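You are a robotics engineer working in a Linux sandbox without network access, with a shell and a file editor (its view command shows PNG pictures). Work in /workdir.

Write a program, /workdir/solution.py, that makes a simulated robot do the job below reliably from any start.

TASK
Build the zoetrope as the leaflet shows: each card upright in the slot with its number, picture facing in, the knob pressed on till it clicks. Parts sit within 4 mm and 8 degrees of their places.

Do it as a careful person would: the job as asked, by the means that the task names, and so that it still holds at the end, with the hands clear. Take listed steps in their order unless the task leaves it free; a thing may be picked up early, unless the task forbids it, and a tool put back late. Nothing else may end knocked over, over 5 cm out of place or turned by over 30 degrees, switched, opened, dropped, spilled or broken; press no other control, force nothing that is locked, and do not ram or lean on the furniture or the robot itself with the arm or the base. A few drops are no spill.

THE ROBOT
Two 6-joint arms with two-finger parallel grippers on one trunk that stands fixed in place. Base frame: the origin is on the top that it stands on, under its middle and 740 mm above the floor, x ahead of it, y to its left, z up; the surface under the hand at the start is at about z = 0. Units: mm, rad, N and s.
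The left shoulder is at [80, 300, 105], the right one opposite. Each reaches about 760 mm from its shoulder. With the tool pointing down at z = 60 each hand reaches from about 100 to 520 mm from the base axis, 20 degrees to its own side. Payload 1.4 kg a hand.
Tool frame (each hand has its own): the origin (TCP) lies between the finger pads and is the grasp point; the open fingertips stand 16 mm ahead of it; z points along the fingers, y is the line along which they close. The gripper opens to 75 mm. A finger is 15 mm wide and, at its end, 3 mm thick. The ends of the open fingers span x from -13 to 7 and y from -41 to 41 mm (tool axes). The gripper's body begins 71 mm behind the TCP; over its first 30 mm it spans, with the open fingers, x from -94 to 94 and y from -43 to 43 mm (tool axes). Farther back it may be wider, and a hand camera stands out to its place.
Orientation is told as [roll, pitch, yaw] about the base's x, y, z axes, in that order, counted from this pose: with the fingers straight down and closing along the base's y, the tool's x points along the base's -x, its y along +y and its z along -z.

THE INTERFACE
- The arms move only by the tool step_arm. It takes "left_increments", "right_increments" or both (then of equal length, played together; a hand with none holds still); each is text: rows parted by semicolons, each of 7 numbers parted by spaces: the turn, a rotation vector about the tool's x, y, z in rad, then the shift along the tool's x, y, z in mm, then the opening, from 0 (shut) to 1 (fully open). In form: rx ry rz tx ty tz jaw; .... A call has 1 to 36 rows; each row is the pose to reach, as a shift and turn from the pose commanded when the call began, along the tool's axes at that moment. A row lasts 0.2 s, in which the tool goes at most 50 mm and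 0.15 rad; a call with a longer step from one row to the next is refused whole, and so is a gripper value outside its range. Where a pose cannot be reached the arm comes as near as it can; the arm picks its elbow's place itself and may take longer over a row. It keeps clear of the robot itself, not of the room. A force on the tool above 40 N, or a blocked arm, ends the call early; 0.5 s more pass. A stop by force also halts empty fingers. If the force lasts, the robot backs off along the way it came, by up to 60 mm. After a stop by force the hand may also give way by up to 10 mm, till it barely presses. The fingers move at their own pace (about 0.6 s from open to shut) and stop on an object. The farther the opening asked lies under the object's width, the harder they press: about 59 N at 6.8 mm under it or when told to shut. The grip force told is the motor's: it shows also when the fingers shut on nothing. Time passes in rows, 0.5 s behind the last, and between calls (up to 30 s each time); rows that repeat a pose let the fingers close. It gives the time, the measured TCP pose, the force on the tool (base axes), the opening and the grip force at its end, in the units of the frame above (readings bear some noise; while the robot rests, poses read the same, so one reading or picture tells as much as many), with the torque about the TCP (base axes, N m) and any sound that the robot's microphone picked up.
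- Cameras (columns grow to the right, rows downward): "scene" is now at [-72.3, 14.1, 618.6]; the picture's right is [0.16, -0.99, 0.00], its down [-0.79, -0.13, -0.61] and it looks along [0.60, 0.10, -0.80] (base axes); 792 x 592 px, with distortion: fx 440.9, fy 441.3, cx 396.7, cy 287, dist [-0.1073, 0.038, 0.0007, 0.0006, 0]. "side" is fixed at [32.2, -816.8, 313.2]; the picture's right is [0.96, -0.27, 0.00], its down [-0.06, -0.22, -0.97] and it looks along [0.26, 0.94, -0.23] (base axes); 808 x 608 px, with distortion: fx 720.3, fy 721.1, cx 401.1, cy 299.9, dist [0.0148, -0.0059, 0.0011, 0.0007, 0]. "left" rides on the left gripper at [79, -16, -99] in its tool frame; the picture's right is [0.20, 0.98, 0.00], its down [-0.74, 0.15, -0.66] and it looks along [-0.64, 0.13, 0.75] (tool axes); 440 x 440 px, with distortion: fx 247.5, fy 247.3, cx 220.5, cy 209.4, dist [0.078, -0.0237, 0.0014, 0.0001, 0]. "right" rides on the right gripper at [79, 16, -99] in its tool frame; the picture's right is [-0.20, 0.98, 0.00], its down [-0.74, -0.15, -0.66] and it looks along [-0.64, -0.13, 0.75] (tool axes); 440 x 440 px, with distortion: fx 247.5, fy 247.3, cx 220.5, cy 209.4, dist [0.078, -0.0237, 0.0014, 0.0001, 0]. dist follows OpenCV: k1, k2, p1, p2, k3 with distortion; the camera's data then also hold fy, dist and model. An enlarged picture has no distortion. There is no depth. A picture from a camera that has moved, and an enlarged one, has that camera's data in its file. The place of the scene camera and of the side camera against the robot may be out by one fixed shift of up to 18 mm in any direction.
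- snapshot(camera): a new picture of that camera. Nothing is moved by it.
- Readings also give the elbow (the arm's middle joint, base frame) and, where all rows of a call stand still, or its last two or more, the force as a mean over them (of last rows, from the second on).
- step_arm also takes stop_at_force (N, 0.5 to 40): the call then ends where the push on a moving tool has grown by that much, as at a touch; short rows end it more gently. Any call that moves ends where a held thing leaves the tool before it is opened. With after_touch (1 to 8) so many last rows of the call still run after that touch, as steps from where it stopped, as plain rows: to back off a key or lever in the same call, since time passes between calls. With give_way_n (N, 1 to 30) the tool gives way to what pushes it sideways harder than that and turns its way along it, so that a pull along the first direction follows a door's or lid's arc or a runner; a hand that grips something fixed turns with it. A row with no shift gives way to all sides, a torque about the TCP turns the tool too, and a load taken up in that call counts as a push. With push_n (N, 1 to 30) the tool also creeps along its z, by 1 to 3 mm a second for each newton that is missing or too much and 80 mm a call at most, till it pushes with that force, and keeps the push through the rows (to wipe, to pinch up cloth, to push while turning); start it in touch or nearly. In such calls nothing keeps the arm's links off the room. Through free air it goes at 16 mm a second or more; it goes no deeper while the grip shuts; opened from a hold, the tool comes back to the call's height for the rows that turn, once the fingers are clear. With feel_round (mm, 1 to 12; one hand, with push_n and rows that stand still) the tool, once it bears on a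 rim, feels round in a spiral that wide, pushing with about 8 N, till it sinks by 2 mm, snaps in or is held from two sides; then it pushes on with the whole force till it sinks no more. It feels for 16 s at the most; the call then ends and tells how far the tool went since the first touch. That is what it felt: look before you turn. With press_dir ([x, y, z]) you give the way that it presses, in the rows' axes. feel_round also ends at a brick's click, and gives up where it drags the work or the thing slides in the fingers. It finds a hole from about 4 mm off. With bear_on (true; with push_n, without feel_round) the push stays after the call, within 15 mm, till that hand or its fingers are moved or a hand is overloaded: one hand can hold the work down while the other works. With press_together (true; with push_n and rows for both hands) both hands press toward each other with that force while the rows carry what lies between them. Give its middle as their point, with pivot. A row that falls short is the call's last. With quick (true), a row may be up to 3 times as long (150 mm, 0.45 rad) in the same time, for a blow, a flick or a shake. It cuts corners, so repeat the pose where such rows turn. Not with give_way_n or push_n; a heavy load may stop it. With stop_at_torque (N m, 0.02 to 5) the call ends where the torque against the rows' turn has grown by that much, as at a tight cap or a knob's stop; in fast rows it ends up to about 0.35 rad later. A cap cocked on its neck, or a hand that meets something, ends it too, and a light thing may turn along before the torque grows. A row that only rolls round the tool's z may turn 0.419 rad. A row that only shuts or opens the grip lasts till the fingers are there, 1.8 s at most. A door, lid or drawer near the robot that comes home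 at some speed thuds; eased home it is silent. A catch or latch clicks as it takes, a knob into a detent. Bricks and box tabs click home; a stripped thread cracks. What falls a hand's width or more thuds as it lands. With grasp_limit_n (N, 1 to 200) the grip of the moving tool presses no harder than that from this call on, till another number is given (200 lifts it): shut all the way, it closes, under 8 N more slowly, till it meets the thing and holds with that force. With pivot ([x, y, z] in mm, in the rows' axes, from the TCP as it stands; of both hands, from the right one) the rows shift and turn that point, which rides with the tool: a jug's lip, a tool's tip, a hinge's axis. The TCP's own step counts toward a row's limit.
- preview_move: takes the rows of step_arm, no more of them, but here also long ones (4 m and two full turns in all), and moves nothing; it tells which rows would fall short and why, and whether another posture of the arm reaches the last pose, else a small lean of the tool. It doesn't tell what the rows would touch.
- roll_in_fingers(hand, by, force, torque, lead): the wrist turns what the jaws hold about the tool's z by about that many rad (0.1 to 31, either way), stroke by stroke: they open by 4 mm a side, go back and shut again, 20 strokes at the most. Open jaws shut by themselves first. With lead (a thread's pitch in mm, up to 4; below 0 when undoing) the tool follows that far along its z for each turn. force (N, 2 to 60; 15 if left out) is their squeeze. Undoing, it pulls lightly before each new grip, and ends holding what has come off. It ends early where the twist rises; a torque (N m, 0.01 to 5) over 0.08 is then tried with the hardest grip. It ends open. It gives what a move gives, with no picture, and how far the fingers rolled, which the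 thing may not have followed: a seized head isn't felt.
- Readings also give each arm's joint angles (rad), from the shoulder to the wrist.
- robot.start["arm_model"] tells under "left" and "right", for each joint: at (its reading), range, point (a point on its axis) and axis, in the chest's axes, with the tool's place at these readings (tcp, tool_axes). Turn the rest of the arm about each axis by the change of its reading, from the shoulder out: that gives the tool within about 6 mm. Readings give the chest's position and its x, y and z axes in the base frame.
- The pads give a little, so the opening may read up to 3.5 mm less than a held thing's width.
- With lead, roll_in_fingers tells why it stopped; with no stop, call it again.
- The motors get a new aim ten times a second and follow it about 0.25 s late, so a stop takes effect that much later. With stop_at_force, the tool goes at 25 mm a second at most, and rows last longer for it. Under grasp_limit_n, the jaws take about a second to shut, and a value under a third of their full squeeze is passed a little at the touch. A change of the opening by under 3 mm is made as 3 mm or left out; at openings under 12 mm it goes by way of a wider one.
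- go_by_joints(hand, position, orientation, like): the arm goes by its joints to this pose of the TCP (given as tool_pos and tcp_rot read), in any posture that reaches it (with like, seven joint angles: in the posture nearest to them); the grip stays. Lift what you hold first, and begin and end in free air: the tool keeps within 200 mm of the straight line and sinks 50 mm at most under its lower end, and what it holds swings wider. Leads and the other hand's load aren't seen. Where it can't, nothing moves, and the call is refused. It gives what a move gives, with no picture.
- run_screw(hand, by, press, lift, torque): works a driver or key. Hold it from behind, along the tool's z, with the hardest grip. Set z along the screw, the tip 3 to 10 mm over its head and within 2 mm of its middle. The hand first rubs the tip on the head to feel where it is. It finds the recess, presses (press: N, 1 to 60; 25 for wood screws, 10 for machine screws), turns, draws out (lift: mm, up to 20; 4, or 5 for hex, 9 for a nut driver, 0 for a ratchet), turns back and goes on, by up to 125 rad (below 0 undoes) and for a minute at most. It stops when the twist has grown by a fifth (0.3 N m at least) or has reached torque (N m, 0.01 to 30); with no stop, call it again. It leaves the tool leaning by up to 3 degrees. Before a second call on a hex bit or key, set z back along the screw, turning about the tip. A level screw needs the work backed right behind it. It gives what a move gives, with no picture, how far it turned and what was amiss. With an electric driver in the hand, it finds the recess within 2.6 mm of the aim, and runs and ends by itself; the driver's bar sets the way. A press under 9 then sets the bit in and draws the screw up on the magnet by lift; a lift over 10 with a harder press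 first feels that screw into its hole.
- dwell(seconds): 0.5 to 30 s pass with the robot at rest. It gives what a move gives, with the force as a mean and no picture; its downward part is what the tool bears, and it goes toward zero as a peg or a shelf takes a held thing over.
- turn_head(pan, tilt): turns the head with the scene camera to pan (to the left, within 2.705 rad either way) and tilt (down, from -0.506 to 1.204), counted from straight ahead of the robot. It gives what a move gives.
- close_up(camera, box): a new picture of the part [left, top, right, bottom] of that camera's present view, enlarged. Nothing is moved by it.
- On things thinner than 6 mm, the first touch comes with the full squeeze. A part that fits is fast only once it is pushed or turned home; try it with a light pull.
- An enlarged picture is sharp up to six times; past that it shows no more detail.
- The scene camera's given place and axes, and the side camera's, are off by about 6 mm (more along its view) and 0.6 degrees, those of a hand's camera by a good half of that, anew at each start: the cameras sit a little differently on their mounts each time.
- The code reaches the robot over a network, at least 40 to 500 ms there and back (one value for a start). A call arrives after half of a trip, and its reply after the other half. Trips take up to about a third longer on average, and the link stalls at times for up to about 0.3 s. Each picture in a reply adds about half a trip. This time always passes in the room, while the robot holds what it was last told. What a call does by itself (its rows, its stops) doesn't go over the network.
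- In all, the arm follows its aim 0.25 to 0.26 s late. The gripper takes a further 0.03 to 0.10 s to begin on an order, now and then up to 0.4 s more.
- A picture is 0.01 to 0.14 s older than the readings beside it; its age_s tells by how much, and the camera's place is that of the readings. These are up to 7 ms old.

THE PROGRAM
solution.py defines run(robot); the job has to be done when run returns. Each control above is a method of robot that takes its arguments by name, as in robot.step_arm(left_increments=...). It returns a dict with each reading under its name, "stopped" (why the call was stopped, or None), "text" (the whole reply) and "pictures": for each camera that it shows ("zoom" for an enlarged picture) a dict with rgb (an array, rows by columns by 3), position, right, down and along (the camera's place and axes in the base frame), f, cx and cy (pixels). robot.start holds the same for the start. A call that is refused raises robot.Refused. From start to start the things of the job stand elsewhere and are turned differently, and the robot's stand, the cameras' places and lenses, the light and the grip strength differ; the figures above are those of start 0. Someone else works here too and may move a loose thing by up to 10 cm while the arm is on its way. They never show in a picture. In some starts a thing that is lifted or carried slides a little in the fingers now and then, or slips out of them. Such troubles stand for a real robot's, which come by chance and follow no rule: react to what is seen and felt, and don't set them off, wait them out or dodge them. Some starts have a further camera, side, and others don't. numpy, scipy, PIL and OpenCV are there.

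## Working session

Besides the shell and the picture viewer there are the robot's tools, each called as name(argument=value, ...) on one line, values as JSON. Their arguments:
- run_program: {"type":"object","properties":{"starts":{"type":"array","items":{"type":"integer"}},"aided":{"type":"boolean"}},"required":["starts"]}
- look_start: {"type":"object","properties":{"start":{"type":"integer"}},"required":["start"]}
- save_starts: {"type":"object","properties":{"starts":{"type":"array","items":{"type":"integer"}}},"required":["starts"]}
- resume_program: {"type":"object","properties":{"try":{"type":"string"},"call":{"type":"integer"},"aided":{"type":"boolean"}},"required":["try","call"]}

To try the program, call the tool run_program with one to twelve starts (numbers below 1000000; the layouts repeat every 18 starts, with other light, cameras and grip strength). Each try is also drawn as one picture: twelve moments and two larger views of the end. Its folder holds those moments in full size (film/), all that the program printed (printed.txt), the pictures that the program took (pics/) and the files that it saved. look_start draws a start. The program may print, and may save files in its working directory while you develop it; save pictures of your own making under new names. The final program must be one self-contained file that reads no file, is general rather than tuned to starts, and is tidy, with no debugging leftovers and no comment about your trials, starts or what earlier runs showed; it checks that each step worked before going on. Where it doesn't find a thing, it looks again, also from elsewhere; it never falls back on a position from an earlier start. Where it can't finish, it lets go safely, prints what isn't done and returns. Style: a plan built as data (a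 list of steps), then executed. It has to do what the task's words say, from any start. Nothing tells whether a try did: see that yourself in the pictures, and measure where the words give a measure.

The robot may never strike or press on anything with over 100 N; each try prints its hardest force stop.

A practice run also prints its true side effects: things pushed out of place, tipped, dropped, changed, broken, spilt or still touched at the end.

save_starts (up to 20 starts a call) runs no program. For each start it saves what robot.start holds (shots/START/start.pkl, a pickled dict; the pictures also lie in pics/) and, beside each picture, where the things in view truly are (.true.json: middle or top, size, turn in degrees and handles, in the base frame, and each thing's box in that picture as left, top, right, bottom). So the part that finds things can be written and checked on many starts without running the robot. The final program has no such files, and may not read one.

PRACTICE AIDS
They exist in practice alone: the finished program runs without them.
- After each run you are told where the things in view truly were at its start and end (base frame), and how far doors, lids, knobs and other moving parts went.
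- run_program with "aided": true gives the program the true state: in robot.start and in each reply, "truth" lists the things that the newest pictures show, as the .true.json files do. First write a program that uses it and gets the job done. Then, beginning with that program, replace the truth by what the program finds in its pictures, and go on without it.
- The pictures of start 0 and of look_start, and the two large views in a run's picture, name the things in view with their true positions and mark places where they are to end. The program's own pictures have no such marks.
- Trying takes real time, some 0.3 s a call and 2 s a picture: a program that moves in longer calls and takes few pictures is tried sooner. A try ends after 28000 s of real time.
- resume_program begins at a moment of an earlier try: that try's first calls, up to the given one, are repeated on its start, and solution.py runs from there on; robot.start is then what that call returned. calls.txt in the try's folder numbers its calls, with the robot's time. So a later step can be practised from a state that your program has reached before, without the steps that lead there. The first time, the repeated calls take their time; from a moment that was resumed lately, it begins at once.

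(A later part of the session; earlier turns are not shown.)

```bash
cd /workdir && sed -n 1,330p src/i_job*
```

```text
# ---------------------------------------------------------------- taking and putting down

GRIP_FORCE, LIGHT_GRIP = 40, 8


class Handler(Planner):
    """Picks parts up and lets them go, and gets back to a safe state after trouble."""

    def __init__(self, robot):
        super().__init__(robot)
        self.taken_from = {}

    def lose(self, name, why):
        side = self.holder(name)
        if side:
            self.arms[side].held = None
            self.belief.attach(name, "board")
        self.belief.shape.pop(name, None)
        self.last_seen[name] = self.at(name)[:3, 3]
        raise Trouble(f"the {name} {why}")

    def miss(self, name, why):
        """Gives up on a part's place, unless it is in a hand, where `recover` checks on it."""
        if self.holder(name):
            raise Trouble(f"the {name} {why}")
        self.lose(name, why)

    def rise(self, side, height, **options):
        """Lifts a hand, and at least far enough for it and its load to be off the spindle."""
        held = self.arms[side].held
        spindle = self.spindle_over(self.at(held)[:3, 3] if held else apply(self.at(side), PAD))
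        self.line(side, raised(self.at(side), max(height, spindle + 14)), **options)

    def stand_by(self, side, busy):
        self.watch_from(other(side), apply(self.at("stand"), EZ * 110), busy)

    def reach_round(self, grasp, seen_by):
        """Brings the open fingers round a part, by sight. False if the part isn't there."""
        name, side, fingers = grasp.name, grasp.side, hand_shape(grasp.opening)
        _, across, ahead = (self.at(name) @ grasp.tool)[:3, :3].T
        away = -ahead if self.holder(name) else unit(EZ - across[2] * across)

        def over(height):
            T = self.at(name) @ grasp.tool
            return frame(None, away * (height + np.clip(0.7 - self.headroom([(T, fingers)]), 0, 2.5))) @ T

        pads = apply(over(0), PAD)
        body = apply(self.at(name), np.vstack([circle(PARTS[name].width / 2, z) for z in (0, PARTS[name].height)]))
        clear = max(((body - pads) @ away).max(), self.spindle_over(pads)) + 11
        self.travel(side, over(clear + 18), grasp.opening)
        idle = max(self.reply[side + "_ft_force"][2], 0)
        for stage in range(5):
            if name not in self.look(side, *seen_by, frame_by=None if "disc" in seen_by else apply(self.at(name), PARTS[name].shape.cloud)):
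                return False
            miss = (np.abs(apply(inv(self.at(side)) @ over(0), PAD) - PAD) / (2.0, 1.5, 3.0 if grasp.width == CARD_THICK else 1.3)).max()
            last = stage == 4 or self.reply[side + "_ft_force"][2] > idle + 9
            if miss < 1 + 1.5 * last:
                return True
            if last or self.headroom([(over(0), fingers)]) < -1:
                raise Trouble(f"the fingers don't get round the {name} that way")
            if stage:
                self.line(side, over(0), pace=12 if miss > 5 else 5, free=False)
            elif self.belief.deviation(side, name) < 2.5:
                self.line(side, over(clear), over(0), pace=14, free=False)
            else:
                self.line(side, over(clear), pace=14)

    def take(self, grasp):
        """Shuts a hand on a part."""
        name, side, belief = grasp.name, grasp.side, self.belief
        if not self.reach_round(grasp, ["disc", name] if belief.parent[name] == "disc" else [name, "board"]):
            self.miss(name, "is not where it was")
        if grasp.by_edges:
            self.line(side, raised(self.at(name) @ grasp.tool, -2), pace=3, free=False, rest=2)
        self.grip(side, 0, grasp_limit_n=LIGHT_GRIP if grasp.by_edges else GRIP_FORCE)
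        if abs(self.arms[side].width + 1.2 - grasp.width) > min(3, grasp.width / 2):
            self.miss(name, "was missed")
        giver, self.arms[side].held = self.holder(name), name
        belief.attach(name, side)
        belief.loosen(name, doubt_of(0.04, 1.0))
        if giver:
            self.open_hand(giver)

    def pick(self, name, grasp):
        if not grasp:
            self.lose(name, "lies where no hand can take it")
        side, belief = grasp.side, self.belief
        if grasp.turned_over:
            belief.shift(name, other_way_up(name))
        if belief.parent[name] == "board":
            self.taken_from[name] = belief.place[name]
        self.failed_grasps.append((side, self.at(name) @ grasp.tool))
        self.stand_by(side, [raised(T, rise) @ grasp.tool for T, rise in ((self.at(name), 0), (self.at(name), 60), (grasp.goal, 100), (grasp.goal, 0))])
        self.take(grasp)
        low = self.at(side)
        self.rise(side, 30, pace=14, free=False, rest=0)
        self.check_hold(side)
        if grasp.width != CARD_THICK and not self.look(side, name):
            self.line(side, raised(low, 2), pace=10, free=False)
            self.lose(name, "doesn't show in the fingers")
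        self.failed_grasps.pop()

    def hand_over(self, name, goals):
        """Passes a card to the other hand, in a grasp that suits one of the goals."""
        giver, grasp = self.holder(name), self.meeting(name, goals)
        if not grasp:
            self.put_back(giver)
            raise Trouble(f"the {name} can't be handed over")
        self.park(grasp.side)
        self.travel(giver, self.hand_for(giver, grasp.goal))
        self.belief.loosen(name, self.slippage(name))
        for camera in (giver, "scene"):
            self.look(camera, name)
        self.take(grasp)
        self.line(giver, self.at(giver) @ BACK, pace=14, free=False)
        self.check_hold(grasp.side)
        self.park(giver)

    def check_hold(self, side):
        name = self.arms[side].held
        if self.arms[side].width < min(PARTS[name].width - 2, 12):
            self.lose(name, "is not in the fingers")

    def hand_for(self, side, goal):
        return goal @ inv(self.belief.place[self.arms[side].held])

    def carry(self, side, *goals, **options):
        self.line(side, *(self.hand_for(side, goal) for goal in goals), **options)

    def open_hand(self, side):
        self.arms[side].held = None
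        self.grip(side, min(self.arms[side].width + 13, FULL_OPENING))

    def let_go(self, side, parent, T, doubt):
        self.belief.put(self.arms[side].held, parent, T, doubt)
        self.open_hand(side)
        self.rise(side, 30, pace=20, rest=1, free=False)

    def put_down(self, side, goal):
        name = self.arms[side].held
        self.travel(side, self.hand_for(side, raised(goal, 28)))
        self.check_hold(side)
        view = self.picture(side)
        for mark in dict.fromkeys(("board", "stand", "disc", "ring", name)):
            if mark in self.belief.shape:
                self.sight(view, mark, 0.5)
        self.look("scene", name)
        self.carry(side, raised(goal, 14), raised(goal, -1 - min(self.belief.deviation("board", name), 4)), pace=7, free=False)
        self.let_go(side, "board", inv(self.at("board")) @ goal, doubt_of(0.03, 4))
        if not self.look(side, name):
            self.lose(name, "didn't stay where it was put")

    def put_back(self, side):
        self.put_down(side, self.at("board") @ self.taken_from[self.arms[side].held])

    def fetch(self, name, goals):
        """Gets a part into a hand in a way that suits one of the goals, and gives that grasp."""
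        for _ in range(4):
            if name not in self.belief.shape:
                self.find(name)
            grasp = self.choose(name, goals)
            if grasp:
                if not self.holder(name):
                    self.pick(name, grasp)
                return grasp
            if self.holder(name):
                self.put_back(self.holder(name))
            else:
                grasp = self.detour(name, goals)
                self.pick(name, grasp)
                self.put_down(grasp.side, grasp.goal)
        raise Trouble(f"the {name} won't lie so that it can be taken")

    def recover(self):
        """Opens empty fingers and draws back a hand that is among the things, so that a step can begin again."""
        for side in sorted(SIDES, key=lambda side: bool(self.arms[side].held)):
            arm = self.arms[side]
            with suppress(Trouble):
                if arm.held:
                    self.check_hold(side)
            with suppress(Trouble, self.robot.Refused):
                if not arm.held and arm.jaw == 0:
                    self.open_hand(side)
                if math.dist(*(self.at(hand)[:3, 3] for hand in SIDES)) < 80:
                    self.line(side, self.at(side) @ BACK, pace=14, free=False)
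                elif self.room(side, self.belief.joints[side], self.obstacles([arm.held]), arm.width) < 25:
                    self.rise(side, 35, pace=14, free=False)
            with suppress(self.robot.Refused):
                if not arm.in_step:
                    self.take_aim(side)

    def free_hands(self):
        for side in SIDES:
            if self.arms[side].held:
                self.put_back(side)

    def withdraw(self):
        for side in sorted(SIDES, key=lambda side: -self.at(side)[2, 3]):
            with suppress(Trouble):
                self.park(side)
        for side in SIDES:
            self.park(side)


# ---------------------------------------------------------------- the steps

MOUTH = DISC_TOP - SLOT_FLOOR
IN_SLOT, ON_SEAT = doubt_of((0.04, 0.04, 0.02), (0.3, 1.2, 1.0)), doubt_of((0.01, 0.01, 0.05), (0.3, 0.3, 2.5))


class Builder(Handler):
    """The steps of the job. Each checks its result, and can be run again after trouble."""

    def __init__(self, robot):
        super().__init__(robot)
        self.disturbed = set()

    def wake(self):
        """Clears the view, and finds how each hand's camera sits by its own fingers."""
        for side, arm in self.arms.items():
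            self.take_aim(side, 40)
            for jaw in (FULL_OPENING, 16):
                if jaw != arm.jaw:
                    self.park(side, jaw=jaw)
                self.sight(self.picture(side, apply(self.at(side), hand_shape(arm.width).rows[:, :3]), 10), side, 0.45)

    def calibrate(self):
        """Ties each arm to the board by a look at the stand."""
        point = apply(self.at("stand"), EZ * 110)
        for side in SIDES:
            cloud = self.obstacles(["board"], other(side))
            poses = [self.viewpoint(side, point, bearing(point - FOOT[side]), dip, far) for dip in (0.45, 0.6) for far in (330, 400, 470)]
            self.travel(side, min(poses, key=lambda T: self.strain(side, T, FULL_OPENING, cloud) + max(130 - T[2, 3], 0)), FULL_OPENING)
            if "stand" not in self.look(side, "stand", "board"):
                raise Trouble(f"the {side} camera doesn't see the stand")

    def find_parts(self):
        chart = self.chart("scene")
        for name in ("disc", "ring", "collar", "sleeve", "knob", "washer"):
            if name not in self.belief.shape:
                self.find(name, chart)
                chart = self.chart("scene") if PARTS[name].patch > 50 else chart

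    def misfit(self, name, goal):
        """How far a part's foot is off a goal, in the goal's axes."""
        return (inv(goal) @ self.at(name))[:3, 3]

    def fell_into_place(self, name, parent, T, doubt):
        """Whether a part that went missing over its place is seen in it."""
        if name not in self.last_seen or math.dist(self.last_seen[name][:2], (self.at(parent) @ T)[:2, 3]) > 10:
            return False
        shape = PARTS[name].shape
        self.belief.put(name, parent, T, doubt, shape)
        for camera in CAMERAS:
            view = self.view_of(camera, parent, name)
            if self.sight(view, parent) and self.sight(view, name, 0.5 if shape.pattern else 0.65):
                del self.last_seen[name]
                return True
        del self.belief.shape[name]
        return False

    # The parts on the spindle

    def on_spindle(self, turn, height):
        return self.at("stand") @ raised(spun(turn), height)

    def seat_of(self, name):
        return raised(spun(bearing(self.belief.between("stand", name)[0][:3, 0])), PARTS[name].seat)

    def gauge(self, name, side, wide=False):
        """Where a part's foot is against the stand's, seen from two or three sides."""
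        X = apply(self.at(name), PARTS[name].shape.cloud)
        X = np.vstack([X, apply(self.at("stand"), np.outer((0 if PARTS[name].patch > 50 else 90, SPINDLE_TIP), EZ))])
        below, seen = STACK[:STACK.index(name)][2:], []
        for camera in (side, other(side), "scene"):
            if name not in seen or self.belief.deviation("stand", name) > 0.45 + 0.5 * wide:
                seen += self.look(camera, "stand", *below, name, frame_by=None if wide else X)
        if name not in seen:
            self.miss(name, "is not to be seen at the spindle")
        return self.misfit(name, self.at("stand"))

    def lower_onto_spindle(self, name):
        """Fetches a part and takes it down the spindle as far as the hand has room. Gives that hand."""
        part = PARTS[name]
        spokes = bearing(self.belief.place["disc"][:3, 0]) + np.arange(3) * part.period
        turns = spokes if name == "ring" else [bearing(turn[:3, 0]) for turn in ROUND]
        grasp = self.fetch(name, [self.on_spindle(turn, part.seat) for turn in turns])
        side, turn, entry = grasp.side, bearing((inv(self.at("stand")) @ grasp.goal)[:3, 0]), SPINDLE_TIP - part.recess
        self.travel(side, self.hand_for(side, self.on_spindle(turn, SPINDLE_TIP + 20)))
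        self.stand_by(side, [self.hand_for(side, grasp.goal)])
        self.check_hold(side)
        self.belief.loosen(name, doubt_of(0.02, 0.5))
        self.gauge(name, side, wide=True)
        for attempt in range(5):
            for _ in range(4):
                self.carry(side, self.on_spindle(turn, entry + 3), pace=7, rest=2)
                if norm(self.gauge(name, side)[:2]) < 1.0:
                    break
            inside = max(entry - 10, part.seat + 3)
            self.carry(side, self.on_spindle(turn, inside), pace=3.5, free=False, rest=1 + 2 * bool(attempt), press=min(attempt, 2) * 1.5)
            if self.gauge(name, side)[2] < max(entry - 5, inside + 3):
                break
        else:
            raise Trouble(f"the {name} doesn't go on the spindle")
        low = max(part.seat + 3, SPINDLE_TIP - free_length(name, inv(self.belief.place[name])))
        if inside - low > 45:
            self.carry(side, self.on_spindle(turn, low + 25), pace=14, free=False, rest=1)
            self.gauge(name, side)
        self.carry(side, self.on_spindle(turn, low), pace=8, free=False)
        return side

    def check_seat(self, name, side):
        if abs(self.gauge(name, side, wide=True)[2] - PARTS[name].seat) > 2.5:
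            raise Trouble(f"the {name} is not down on its seat")

    def thread(self, name):
        side = min(SIDES, key=lambda side: math.dist(self.at(side)[:3, 3], self.at(name)[:3, 3]))
        if not self.fell_into_place(name, "stand", self.seat_of(name), ON_SEAT):
            side = self.lower_onto_spindle(name)
            self.let_go(side, "stand", self.seat_of(name), ON_SEAT)
        self.check_seat(name, side)

    def clicked(self):
        return "snap" in self.heard or "click" in self.heard

    def press_on(self, name):
        if self.clicked() and self.belief.parent[name] == "stand":
            return
```

```bash
cd /workdir && sed -n 331,600p src/i_job*; cat devlog.py; cat lg.sh seg.sh pic.sh ed.py off.py
```

```text
        self.heard = ""
        self.fell_into_place(name, "stand", raised(self.seat_of(name), 3), ON_SEAT)
        side = self.lower_onto_spindle(name)
        home = self.belief.joints_for(side, raised(self.at(side), PARTS[name].seat - self.misfit(name, self.at("stand"))[2]))
        with suppress(Trouble):
            for press in np.arange(2, 15, 1.5):
                if not self.clicked() and norm(self.reply[side + "_ft_force"]) < 33:
                    self.drive(side, [home], free=False, press=press, start=home)
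        with suppress(Trouble):
            self.drive(side, [home], free=False, start=home)
        self.let_go(side, "stand", self.seat_of(name), ON_SEAT)
        self.check_seat(name, side)
        if not self.clicked():
            raise Trouble(f"the {name} didn't click")

    # The cards

    def slot(self, name, turn=np.eye(4)):
        return self.at("disc") @ turn @ SLOTS[name]

    def cards_in_disc(self):
        return [name for name in CARDS if self.belief.parent[name] == "disc" and name in self.belief.shape]

    def turn_disc(self, angle):
        """Turns the disc by its hub."""
        for _ in range(6):
            if abs(angle) < 0.14:
                return
            stroke, rate = angle / math.ceil(abs(angle) / 2.2), self.rater([arm.held for arm in self.arms.values()])
            grasps = [Grasp("disc", side, turn @ grip_frame(30, lean)) for side, lean, turn in product(self.empty_hands(), LEANS[3:12], ROUND)]
            for stroke in (stroke, stroke / 2, stroke / 4):
                grasp = cheapest(replace(g, cost=sum(rate(g, self.at("disc") @ spun(a), 95) for a in (0, stroke))) for g in grasps)
                if grasp and grasp.cost < 14:
                    break
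            if not grasp:
                break
            side, tool = grasp.side, grasp.tool
            self.stand_by(side, [self.at("disc") @ spun(a) @ tool for a in (0, stroke, stroke / 2)])
            if not self.reach_round(grasp, ["disc", "sleeve"]):
                break
            self.grip(side, 0, grasp_limit_n=15)
            start = self.belief.place["disc"]
            self.line(side, *(self.at("disc") @ spun(a) @ tool for a in np.linspace(0, stroke, 12)[1:]), pace=38, free=False, rest=2)
            self.grip(side, grasp.opening)
            self.belief.shift("disc", spun(stroke), doubt_of((0.003, 0.003, 0.06), 0))
            self.look(side, "disc", "sleeve")
            self.line(side, raised(self.at("disc") @ tool, 85), pace=25, rest=1, free=False)
            self.look(side, "disc", "sleeve")
            angle = wrap(angle - bearing((inv(start) @ self.belief.place["disc"])[:3, 0]))
        raise Trouble("the disc can't be turned")

    def bring_slot_round(self, name):
        """Turns the disc, unless a card goes in easily as it stands, so that it and the next few do. False if no turn helps."""
        count, riding = len(ROUND), self.cards_in_disc()
        rate = self.rater([name, *riding])
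        starts = [self.at("disc") @ turn @ self.belief.place[name] if name in riding else None for turn in ROUND]
        grasps = [self.choose(name, [self.slot(name, turn)], start, rate) for turn, start in zip(ROUND, starts)]
        costs = np.array([grasp.cost if grasp else math.inf for grasp in grasps])
        if not self.choose(name, [self.slot(name)]):
            costs[0] = math.inf
        easy = costs < costs.min() + 2.0
        if easy.any() and costs[0] > costs.min() + 3.5:
            def run_of(k):
                following = [(k - 2 * step) % count for step in range(min(4, len(CARDS) - CARDS.index(name)))]
                return np.cumprod(easy[following]).sum() - 0.02 * np.minimum(costs[following], 20).sum() - 0.02 * min(k, count - k)
            self.turn_disc(wrap(max(range(count), key=run_of) * 2 * math.pi / count))
        return easy.any()

    def fetch_card(self, name):
        """Gets a card into a hand by its top, and its slot within that hand's reach."""
        if name not in self.belief.shape:
            self.find(name)
        if not self.bring_slot_round(name):
            if not self.holder(name):
                self.pick(name, self.choose_low(name))
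            self.hand_over(name, [self.slot(name, turn) for turn in ROUND])
            self.bring_slot_round(name)
        grasp = self.choose(name, [self.slot(name)])
        if not grasp:
            raise Trouble(f"the slot of the {name} is out of reach")
        if not self.holder(name):
            self.pick(name, grasp)
        return grasp.side

    def facing(self, view, name):
        """How squarely a view sees a card's front or back, 0 to 1."""
        return abs(unit(self.belief.between(name, view.camera + " camera")[0][:3, 3] - PARTS[name].shape.middle)[0])

    def see_cards(self, names, spin, least_facing=0.2):
        """Looks at the disc and some cards with every camera, those that face a card first. Gives the cards that are plainly missing."""
        self.belief.loosen("disc", doubt_of((0.002, 0.002, spin), 0))
        views = [self.view_of(camera, "disc", *names) for camera in CAMERAS]
        views, missing = [view for view in views if self.sight(view, "disc")], []
        for name in names:
            useful = sorted((view for view in views if self.facing(view, name) >= least_facing), key=lambda view: -self.facing(view, name))
            seen = [view for view in useful if self.sight(view, name, 0.45)]
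            if not seen and any(self.in_view(view, name) > 0.6 for view in useful):
                missing.append(name)
        return missing

    def insert(self, name):
        self.disturbed |= {card for card in CARDS if math.dist(SLOTS[card][:3, 3], SLOTS[name][:3, 3]) < 2.5 * CARD_WIDTH}
        side, belief = self.fetch_card(name), self.belief

        def near(out, up):
            return self.slot(name) @ frame(None, (out, 0, up))

        def gauge(spin):
            self.check_hold(side)
            belief.loosen(name, 0.05 * self.slippage(name))
            self.see_cards([name], spin)
            return self.misfit(name, self.slot(name))

        self.travel(side, self.hand_for(side, near(24, MOUTH + 20)))
        self.stand_by(side, [self.hand_for(side, near(0, 0))])
        self.check_hold(side)
        belief.loosen(name, self.slippage(name))
        if self.see_cards([name], 0.02, 0):
            raise Trouble(f"the {name} is not to be seen at its slot")
        way = [near(7, MOUTH + 4)]
        for _ in range(3):
            for _ in range(4):
                self.carry(side, *way, near(0, MOUTH + 2.5), pace=7, rest=2)
                way, off = [], gauge(0.01)
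                if norm(off[:2]) > 4.5:
                    raise Trouble(f"the {name} is not over its slot")
                if (np.abs(off[:2]) < (1.2, 0.9)).all():
                    break
            self.carry(side, near(0, 0.5), pace=2.5, free=False, rest=1)
            height = gauge(0.04)[2]
            if 4 < height < MOUTH - 2:
                self.carry(side, near(0, 0.5), pace=2.5, free=False, rest=3, press=1)
                height = gauge(0.04)[2]
            if height < 4:
                return self.let_go(side, "disc", SLOTS[name], IN_SLOT)
            way = [raised(self.at(name), 3)]
        raise Trouble(f"the {name} doesn't go into its slot")

    def skew(self, name):
        """How far a card in the disc is from standing right, as a share of what will pass."""
        corners = block([0], (-CARD_WIDTH / 2, CARD_WIDTH / 2), (0, CARD_HEIGHT))
        return np.abs((apply(inv(SLOTS[name]) @ self.belief.place[name], corners) - corners) / (6.0, 3.4, 3.0)).max()

    def askew_cards(self):
        """Looks at the cards that a hand has been near, and again at any that seem askew. Gives those that are."""
        for _ in range(2):
            names = [name for name in self.cards_in_disc() if name in self.disturbed]
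            for name in names:
                self.belief.put(name, "disc", self.belief.place[name], IN_SLOT)
            missing = self.see_cards(names, 0.03) if names else []
            self.disturbed = {name for name in self.cards_in_disc() if name in missing or self.skew(name) > 1}
        if missing:
            self.lose(missing[0], "is not in its slot")
        return sorted(self.disturbed)

    def room_over_slot(self, name):
        others = [apply(self.belief.place[card], PARTS[card].shape.cloud) for card in self.cards_in_disc() if card != name]
        return min((gap([(SLOTS[name], PARTS[name].shape)], cloud, 1.0) for cloud in others), default=1.0)

    def stand_cards(self, *names):
        """Stands some cards in their slots, and stands up again any that are pushed askew."""
        for _ in range(len(names) + 4):
            for name in names:
                self.fell_into_place(name, "disc", SLOTS[name], IN_SLOT)
            wrong = self.askew_cards() + [name for name in names if name not in self.cards_in_disc()]
            if not wrong:
                return
            self.insert(max(wrong, key=lambda name: (self.room_over_slot(name), bool(self.holder(name)))))
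        raise Trouble("the cards don't stay upright")

    def check_cards(self):
        self.disturbed = set(CARDS)
        self.stand_cards(*CARDS)

    def check_whole(self):
        self.disturbed = set(CARDS)
        wrong = self.askew_cards()
        wrong += [name for name in ("disc", "ring", "knob") if abs(self.gauge(name, "left", wide=True)[2] - PARTS[name].seat) > 3]
        if wrong:
            raise Trouble(f"out of place: {', '.join(wrong)}")


# ---------------------------------------------------------------- the plan

@dataclass(frozen=True)
class Step:
    aim: str
    action: callable
    arguments: tuple = ()
    attempts: int = 8
    made_up_later: bool = False


PLAN = [
    Step("clear the view and check the hands' cameras", Builder.wake),
    Step("find the stand and the board", Builder.find_board),
    Step("find and read the cards", Builder.find_cards),
    Step("find the other parts", Builder.find_parts),
    Step("look at the stand with each hand", Builder.calibrate),
    *(Step(f"put the {name} on the spindle", Builder.thread, (name,)) for name in ("collar", "disc", "sleeve")),
    *(Step(f"stand {name} in its slot", Builder.stand_cards, (name,), attempts=5, made_up_later=True) for name in CARDS),
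    Step("see that all the cards stand in their slots", Builder.check_cards),
    *(Step(f"put the {name} on the spindle", Builder.thread, (name,)) for name in ("ring", "washer")),
    Step("press the knob on till it clicks", Builder.press_on, ("knob",)),
    Step("check the finished zoetrope", Builder.check_whole, attempts=2),
]
LET_GO = Step("put down what the hands hold", Builder.free_hands, attempts=4)
WITHDRAW = Step("take the hands clear", Builder.withdraw, attempts=4)


def carry_out(builder, step):
    for _ in range(step.attempts):
        try:
            step.action(builder, *step.arguments)
            return True
        except (Trouble, builder.robot.Refused) as trouble:
            print(f"{step.aim}: {trouble}")
            builder.recover()
    return False


def run(robot):
    builder = Builder(robot)
    for k, step in enumerate(PLAN):
        if not carry_out(builder, step):
            carry_out(builder, LET_GO)
            if not step.made_up_later:
                print("Not done: " + "; ".join(step.aim for step in PLAN[k:]))
                break
    carry_out(builder, WITHDRAW)


import os, pickle, time, traceback
np.set_printoptions(precision=1, suppress=True, linewidth=220)
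LOG = open('log.txt', 'a'); CALLS = [0]; T0 = time.time(); os.makedirs('dbg', exist_ok=True); TRUTH = []
def log(*a): LOG.write(' '.join(map(str, ('%3d' % CALLS[0], *a))) + '\n'); LOG.flush()
_print = print
def print(*a): _print(str(a[0])[:110]); log('PRINT', *a)
def show(T): return '%s r%s' % (T[:3, 3], np.degrees(rotvec(T[:3, :3])))
class Counted:
    def __init__(s, r): s.__dict__['r'] = r
    def __getattr__(s, k):
        v = getattr(s.r, k)
        if k in ('start', 'Refused'): return v
        def f(**kw):
            CALLS[0] += 1
            if os.path.exists('/workdir/STOP') or os.path.exists('STOP'): raise SystemError('stopped by hand')
            try: out = v(**kw)
            except s.r.Refused as e:
                log('REFUSED', k, e); raise
            if out.get('truth'): TRUTH[:] = out['truth']
            if out.get('stopped'): log('STOPPED', out['stopped'])
            known = ('left_', 'right_', 'left joints', 'right joints', 'chest', 'head pan', 'time_s', 'truth')
            extra = [l for l in out.get('text', '').split('\n') if l.strip() and not l.startswith(known)]
            if extra and k not in ('snapshot', 'close_up'): log('TEXT', ' | '.join(extra)[:400], [key for key in out if not key.startswith(known)])
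            return out
        return f
def wrapm(cls, name):
    old = getattr(cls, name)
    def deco(f): setattr(cls, name, lambda s, *a, **k: f(old, s, *a, **k))
    return deco
@wrapm(Rig, 'drive')
def _(old, s, side, path, *a, **k):
    q0 = s.belief.joints[side]; t = time.time(); t0 = s.reply['time_s']; P = lambda q: forward(side, q)[:3, 3]
    old(s, side, path, *a, **k)
    log(' drive', side, 'by', P(path[-1]) - P(q0), 'short', P(path[-1]) - P(s.belief.joints[side]), 'dq', (path[-1] - s.belief.joints[side]) * 1000, 'F', s.reply[side + '_ft_force'], 'w', s.arms[side].width, '%.1fs' % (time.time() - t))
DROPS = {}
@wrapm(Rig, 'travel')
def _(old, s, side, T, *a, **k):
    arm = s.arms[side]
    if arm.held not in DROPS: return old(s, side, T, *a, **k)
    share = DROPS.pop(arm.held); send = s.send; count = [0]
    def dropping(side, poses, **o):
        k0 = int(share * (len(poses) - 4)); log('DROPPING', arm.held, k0, len(poses))
        def row(T):
            count[0] += 1; arm.jaw = arm.width + 8 if k0 < count[0] <= k0 + 2 else 0; return Arm.row(arm, T)
        arm.row = row
        try: send(side, poses + [poses[-1]] * 3, **o)
        finally: del arm.row; arm.jaw = 0
    s.send = dropping
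    try: old(s, side, T, *a, **k)
    finally: del s.send
@wrapm(Finder, 'look_closer')
def _(old, s, name):
    old(s, name); report('CLOSER', s, name)
def report(tag, s, name):
    T = s.at(name); c = apply(T, PARTS[name].shape.middle)
    tr = min(TRUTH, key=lambda t: math.dist(t['centre'], c), default=None)
    log(tag, name, c, 'tilt %.0f yaw %.0f' % (math.degrees(tilt(T)), math.degrees(bearing(T[:3, 0]))), *((tr['name'], c - tr['centre'], tr['tilt'], tr['yaw']) if tr and math.dist(tr['centre'], c) < 25 else ()))
@wrapm(Rig, 'grip')
def _(old, s, side, jaw, **k):
    old(s, side, jaw, **k); log(' grip', side, jaw, '->', s.arms[side].width, s.reply[side + '_grasp_force'])
@wrapm(Eyes, 'picture')
def _(old, s, *a, **k):
    v = old(s, *a, **k); v.n = CALLS[0]; v.dbg = v.rgb[..., ::-1].copy(); cv2.imwrite('dbg/%03d.jpg' % v.n, v.dbg)
    pickle.dump((dict(rgb=cv2.imencode('.jpg', v.rgb, [1, 97, cv2.IMWRITE_JPEG_SAMPLING_FACTOR, cv2.IMWRITE_JPEG_SAMPLING_FACTOR_444])[1], f=v.f[0], fy=v.f[1], cx=v.c[0], cy=v.c[1]), v.camera, state_of(s)), open('dbg/%03d.pkl' % v.n, 'wb'))
    return v
def state_of(s):
    b = s.belief
    return dict(belief=dict(parent=dict(b.parent), place=dict(b.place), rows=dict(b.rows), joints=dict(b.joints), offsets={k: v.copy() for k, v in b.offsets.items()}, P=b.P.copy()),
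                arms={k: {n: v for n, v in vars(a).items() if n != 'camera'} for k, a in s.arms.items()}, shapes=list(b.shape), calls=CALLS[0],
                rest={k: v for k, v in vars(s).items() if k not in ('robot', 'belief', 'arms', 'at', 'reply')})
def shape_named(n):
    return PARTS[n].shape if n in PARTS else dict(board=BOARD, holder=HOLDER, peg=PEG, leaflet=LEAFLET).get(n.split()[0])
def restore(s, st):
    vars(s.belief).update(st['belief']); vars(s).update(st.get('rest', {}))
    for k, a in st['arms'].items(): vars(s.arms[k]).update(a)
    s.belief.shape = {n: shape_named(n) for n in st['shapes'] if shape_named(n)}
@wrapm(Eyes, 'match')
def _(old, s, view, name, shape, *a, **k):
    t = time.time(); out = old(s, view, name, shape, *a, **k); m = out[0]; tag = '  see' + ('+' if a or k else '')
    if m is None: log(tag, view.camera, name, 'nothing')
    else:
        R = s.at(name)[:3, :3]
        log(tag, view.camera, name, 'score %.2f/%.2f n %d sur %.1f' % (m.score, m.closure, m.count, m.surprise), 'step', R @ m.step[3:], np.degrees(R @ m.step[:3]), '%.2fs' % (time.time() - t))
        if hasattr(view, 'dbg'):
            e = shape.outline(inv(m.M)[:3, 3]); uv = image_edges(view, m.M, *e[:3])[1][s.visibility(view.camera, name, shape)(m.M, e[0])]
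            for p in uv[view.shows(uv)]: cv2.circle(view.dbg, tuple(np.round(p * 8).astype(int)), 6, (0, 255, 0) if m.score > .36 else (255, 0, 0), -1, cv2.LINE_AA, 3)
            cv2.imwrite('dbg/%03d.jpg' % view.n, view.dbg)
    return out
@wrapm(Builder, 'misfit')
def _(old, s, name, goal):
    T = inv(goal) @ s.at(name)
    log(' rel', name, show(T if name in CARDS else T @ spun(-bearing(T[:3, 0]))), '%.2f' % s.belief.deviation('disc' if name in CARDS else 'stand', name)); return old(s, name, goal)
@wrapm(Handler, 'pick')
def _(old, s, name, g):
    if g: log('PICK', name, g.side, 'edges' * g.by_edges, 'cost %.1f lean %.0f' % (g.cost, math.degrees(math.pi - tilt(g.tool))), 'at', s.at(name)[:3, 3], 'q', s.belief.joints_for(g.side, s.at(name) @ (other_way_up(name) if g.turned_over else np.eye(4)) @ g.tool), 'to', g.goal[:3, 3], s.belief.joints_for(g.side, g.goal @ g.tool))
    old(s, name, g); log(' in hand', show(g.tool @ s.belief.place[name]))
@wrapm(Builder, 'skew')
def _(old, s, name):
    v = old(s, name); log(' skew' if v < 0.8 else 'SKEW', name, '%.2f' % v, show(inv(SLOTS[name]) @ s.belief.place[name])); return v
@wrapm(Planner, 'meeting')
def _(old, s, name, goals):
    t = time.process_time(); g = old(s, name, goals); log('MEET', name, g and (g.side, round(g.cost, 1), show(g.goal)), '%.0fs' % (time.process_time() - t)); return g
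@wrapm(Builder, 'turn_disc')
def _(old, s, a): log('TURN', round(math.degrees(a))); old(s, a)
@wrapm(Finder, 'settle')
def _(old, s, name, T, view):
    old(s, name, T, view); report('REFOUND' if name in s.last_seen else 'FOUND', s, name)
def save(rig, tag): pickle.dump(state_of(rig), open(f'state_{tag}.pkl', 'wb')); log('SAVED', tag, 'real %.0f sim %.0f cpu %.0f' % (time.time() - T0, rig.reply['time_s'], time.process_time()))
RESUME, FIRST, LAST = None, 0, 99
_carry_out, _run = carry_out, run
def carry_out(b, step):
    if step not in PLAN: return _carry_out(b, step)
    k = PLAN.index(step)
    if k == 0 and RESUME:
        st = pickle.load(open(RESUME, 'rb')); restore(b, st); b.read(b.robot.start); CALLS[0] = st.get('calls', 0)
    if not FIRST <= k <= LAST: return True
    ok = _carry_out(b, step); save(b, k); return ok
def run(robot):
    TRUTH.extend(robot.start.get('truth') or [])
    try: _run(Counted(robot)); log('END')
    except Exception: log('CRASH', traceback.format_exc())
#!/bin/bash
# short log of runs
for d in "$@"; do echo "== $d"; grep -v "  see\| drive \| grip \| FOUND card\| skew\| rel \| in hand\|TEXT stops so far[^|]*$" $d/log.txt | cut -c1-${W:-170}; done
#!/bin/bash
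# seg.sh run from to : condensed log segment
awk -v a=$2 -v b=$3 '$1>=a && $1<=b' runs/$1/log.txt | grep -v "see+ .* disc\|${X:-zzzz}" | sed 's/ dq \[[^]]*\]//; s/ [0-9.]*s$//; s/  */ /g; s/\[ /[/g; s/ \]/]/g; s/score //; s/step //' | cut -c1-150
#!/bin/bash
# pic.sh run cols width n n n ...
R=$1; C=$2; W=$3; shift 3; python3 mont.py v/m.png $C $W $(for n in "$@"; do printf "runs/$R/dbg/%03d.jpg " $n; done)
def sub(f, a, b):
    f = '/workdir/' + (f if '.' in f else 'src/' + f + '.py')
    s = open(f).read(); assert s.count(a) == 1, (f, a, s.count(a)); open(f, 'w').write(s.replace(a, b))
def between(f, a, z, b):
    """replaces from the start of a up to (not including) z"""
    f = '/workdir/' + (f if '.' in f else 'src/' + f + '.py')
    s = open(f).read(); assert s.count(a) == 1, (f, a, s.count(a)); i = s.index(a); j = s.index(z, i + len(a)) if z else len(s)
    open(f, 'w').write(s[:i] + b + s[j:])
# offline harness: exec final.py + helpers to rebuild a Builder from a dbg pickle
import os, sys, pickle, time, glob, json
exec(open('/workdir/final.py').read())
np.set_printoptions(precision=1, suppress=True, linewidth=220)
def shape_named(n):
    return PARTS[n].shape if n in PARTS else dict(board=BOARD, holder=HOLDER, peg=PEG, leaflet=LEAFLET).get(n.split()[0])
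def show(T): return '%s r%s' % (T[:3, 3], np.degrees(rotvec(T[:3, :3])))
def from_state(st):
    s = Builder.__new__(Builder); s.belief = Belief(); s.arms = {k: Arm(k) for k in SIDES}; s.at = s.belief.at
    vars(s.belief).update(st['belief']); vars(s).update(st.get('rest', {}))
    for k, a in st['arms'].items(): vars(s.arms[k]).update(a)
    s.belief.shape = {n: shape_named(n) for n in st['shapes'] if shape_named(n)}
    return s
def load(run, n):
    pic, cam, st = pickle.load(open('/workdir/runs/%s/dbg/%03d.pkl' % (run, n), 'rb'))
    pic = dict(pic, rgb=cv2.imdecode(pic['rgb'], 1))
    return from_state(st), View(pic, cam)
def draw(s, view, name, M, shape=None, img=None, col=(0, 255, 0)):
    shape = shape or s.belief.shape[name]
    img = view.rgb[..., ::-1].copy() if img is None else img
    e = shape.outline(inv(M)[:3, 3]); uv = image_edges(view, M, *e[:3])[1][s.visibility(view.camera, name, shape)(M, e[0])]
    for p in uv[view.shows(uv)]: cv2.circle(img, tuple(np.round(p * 8).astype(int)), 6, col, -1, cv2.LINE_AA, 3)
    return img
def sheet(imgs, cols, w, out):
    imgs = [cv2.resize(i, (w, int(w * i.shape[0] / i.shape[1])), interpolation=cv2.INTER_AREA) for i in imgs]
    h = max(i.shape[0] for i in imgs); rows = -(-len(imgs) // cols); S = np.zeros((rows * h, cols * w, 3), np.uint8)
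    for k, i in enumerate(imgs): S[k // cols * h:k // cols * h + i.shape[0], k % cols * w:k % cols * w + w] = i
    cv2.imwrite(out, S)
```

```bash
cd /workdir && rm -rf bak/src_017 && cp -r src bak/src_017 && cp final.py bak/final_017.py && ls runs | tail -12 && grep -h "PICK card" runs/016_start*/log.txt | awk '{print $5,$7}' | tr '\n' ' '; echo; for d in runs/016_start*; do echo $d; grep "PRINT\|CRASH" $d/log.txt | head -5 | cut -c1-150; done; df -h . | tail -1
```

```text
015_start10
015_start11
015_start4
015_start6
016_start24
016_start28
016_start30
016_start31
017_start0
017_start1
017_start10
017_start3
right 5.6 right 5.5 right 6.8 right 5.4 right 7.8 right 6.2 right 6.4 right 7.0 right 7.6 right 5.1 right 7.4 right 7.9 right 8.1 left 6.3 left 6.9 right 10.4 right 6.1 right 7.2 right 8.8 right 7.4 right 10.5 right 5.5 right 8.8 
runs/016_start24
 98 PRINT put the sleeve on the spindle: the sleeve is not where it was
246 PRINT stand card 3 in slot 3: the card 3 doesn't go into its slot
530 PRINT stand card 12 in slot 12: the right arm can't reach
531 PRINT stand card 12 in slot 12: the right arm can't reach
532 PRINT stand card 12 in slot 12: the right arm can't reach
runs/016_start28
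262 PRINT stand card 3 in slot 3: no hand can take the card 3 as it lies
288 PRINT stand card 3 in slot 3: the card 3 is not to be seen at its slot
293 PRINT stand card 3 in slot 3: no hand can take the card 3 as it lies
296 PRINT stand card 3 in slot 3: no hand can take the card 3 as it lies
298 PRINT stand card 3 in slot 3: no hand can take the card 3 as it lies
runs/016_start30
 42 PRINT put the collar on the spindle: the collar is not where it was
 55 PRINT put the collar on the spindle: the collar is not where it was
317 PRINT stand card 8 in slot 8: the right arm stopped: stopped in row 9 (right hand): the held thing left the tool; the commanded pose is now the me
325 PRINT stand card 8 in slot 8: no hand can take the card 8 as it lies
331 PRINT stand card 8 in slot 8: no hand can take the card 8 as it lies
runs/016_start31
 44 PRINT put the collar on the spindle: the right arm stopped: out of reach
 48 PRINT put the collar on the spindle: the right arm stopped: out of reach
 51 PRINT put the collar on the spindle: the right arm stopped: out of reach
 53 PRINT put the collar on the spindle: the right arm has no clear way
 54 PRINT put the collar on the spindle: the right arm stopped: out of reach
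/dev/vda        252G  6.0G   76G   8% /
```

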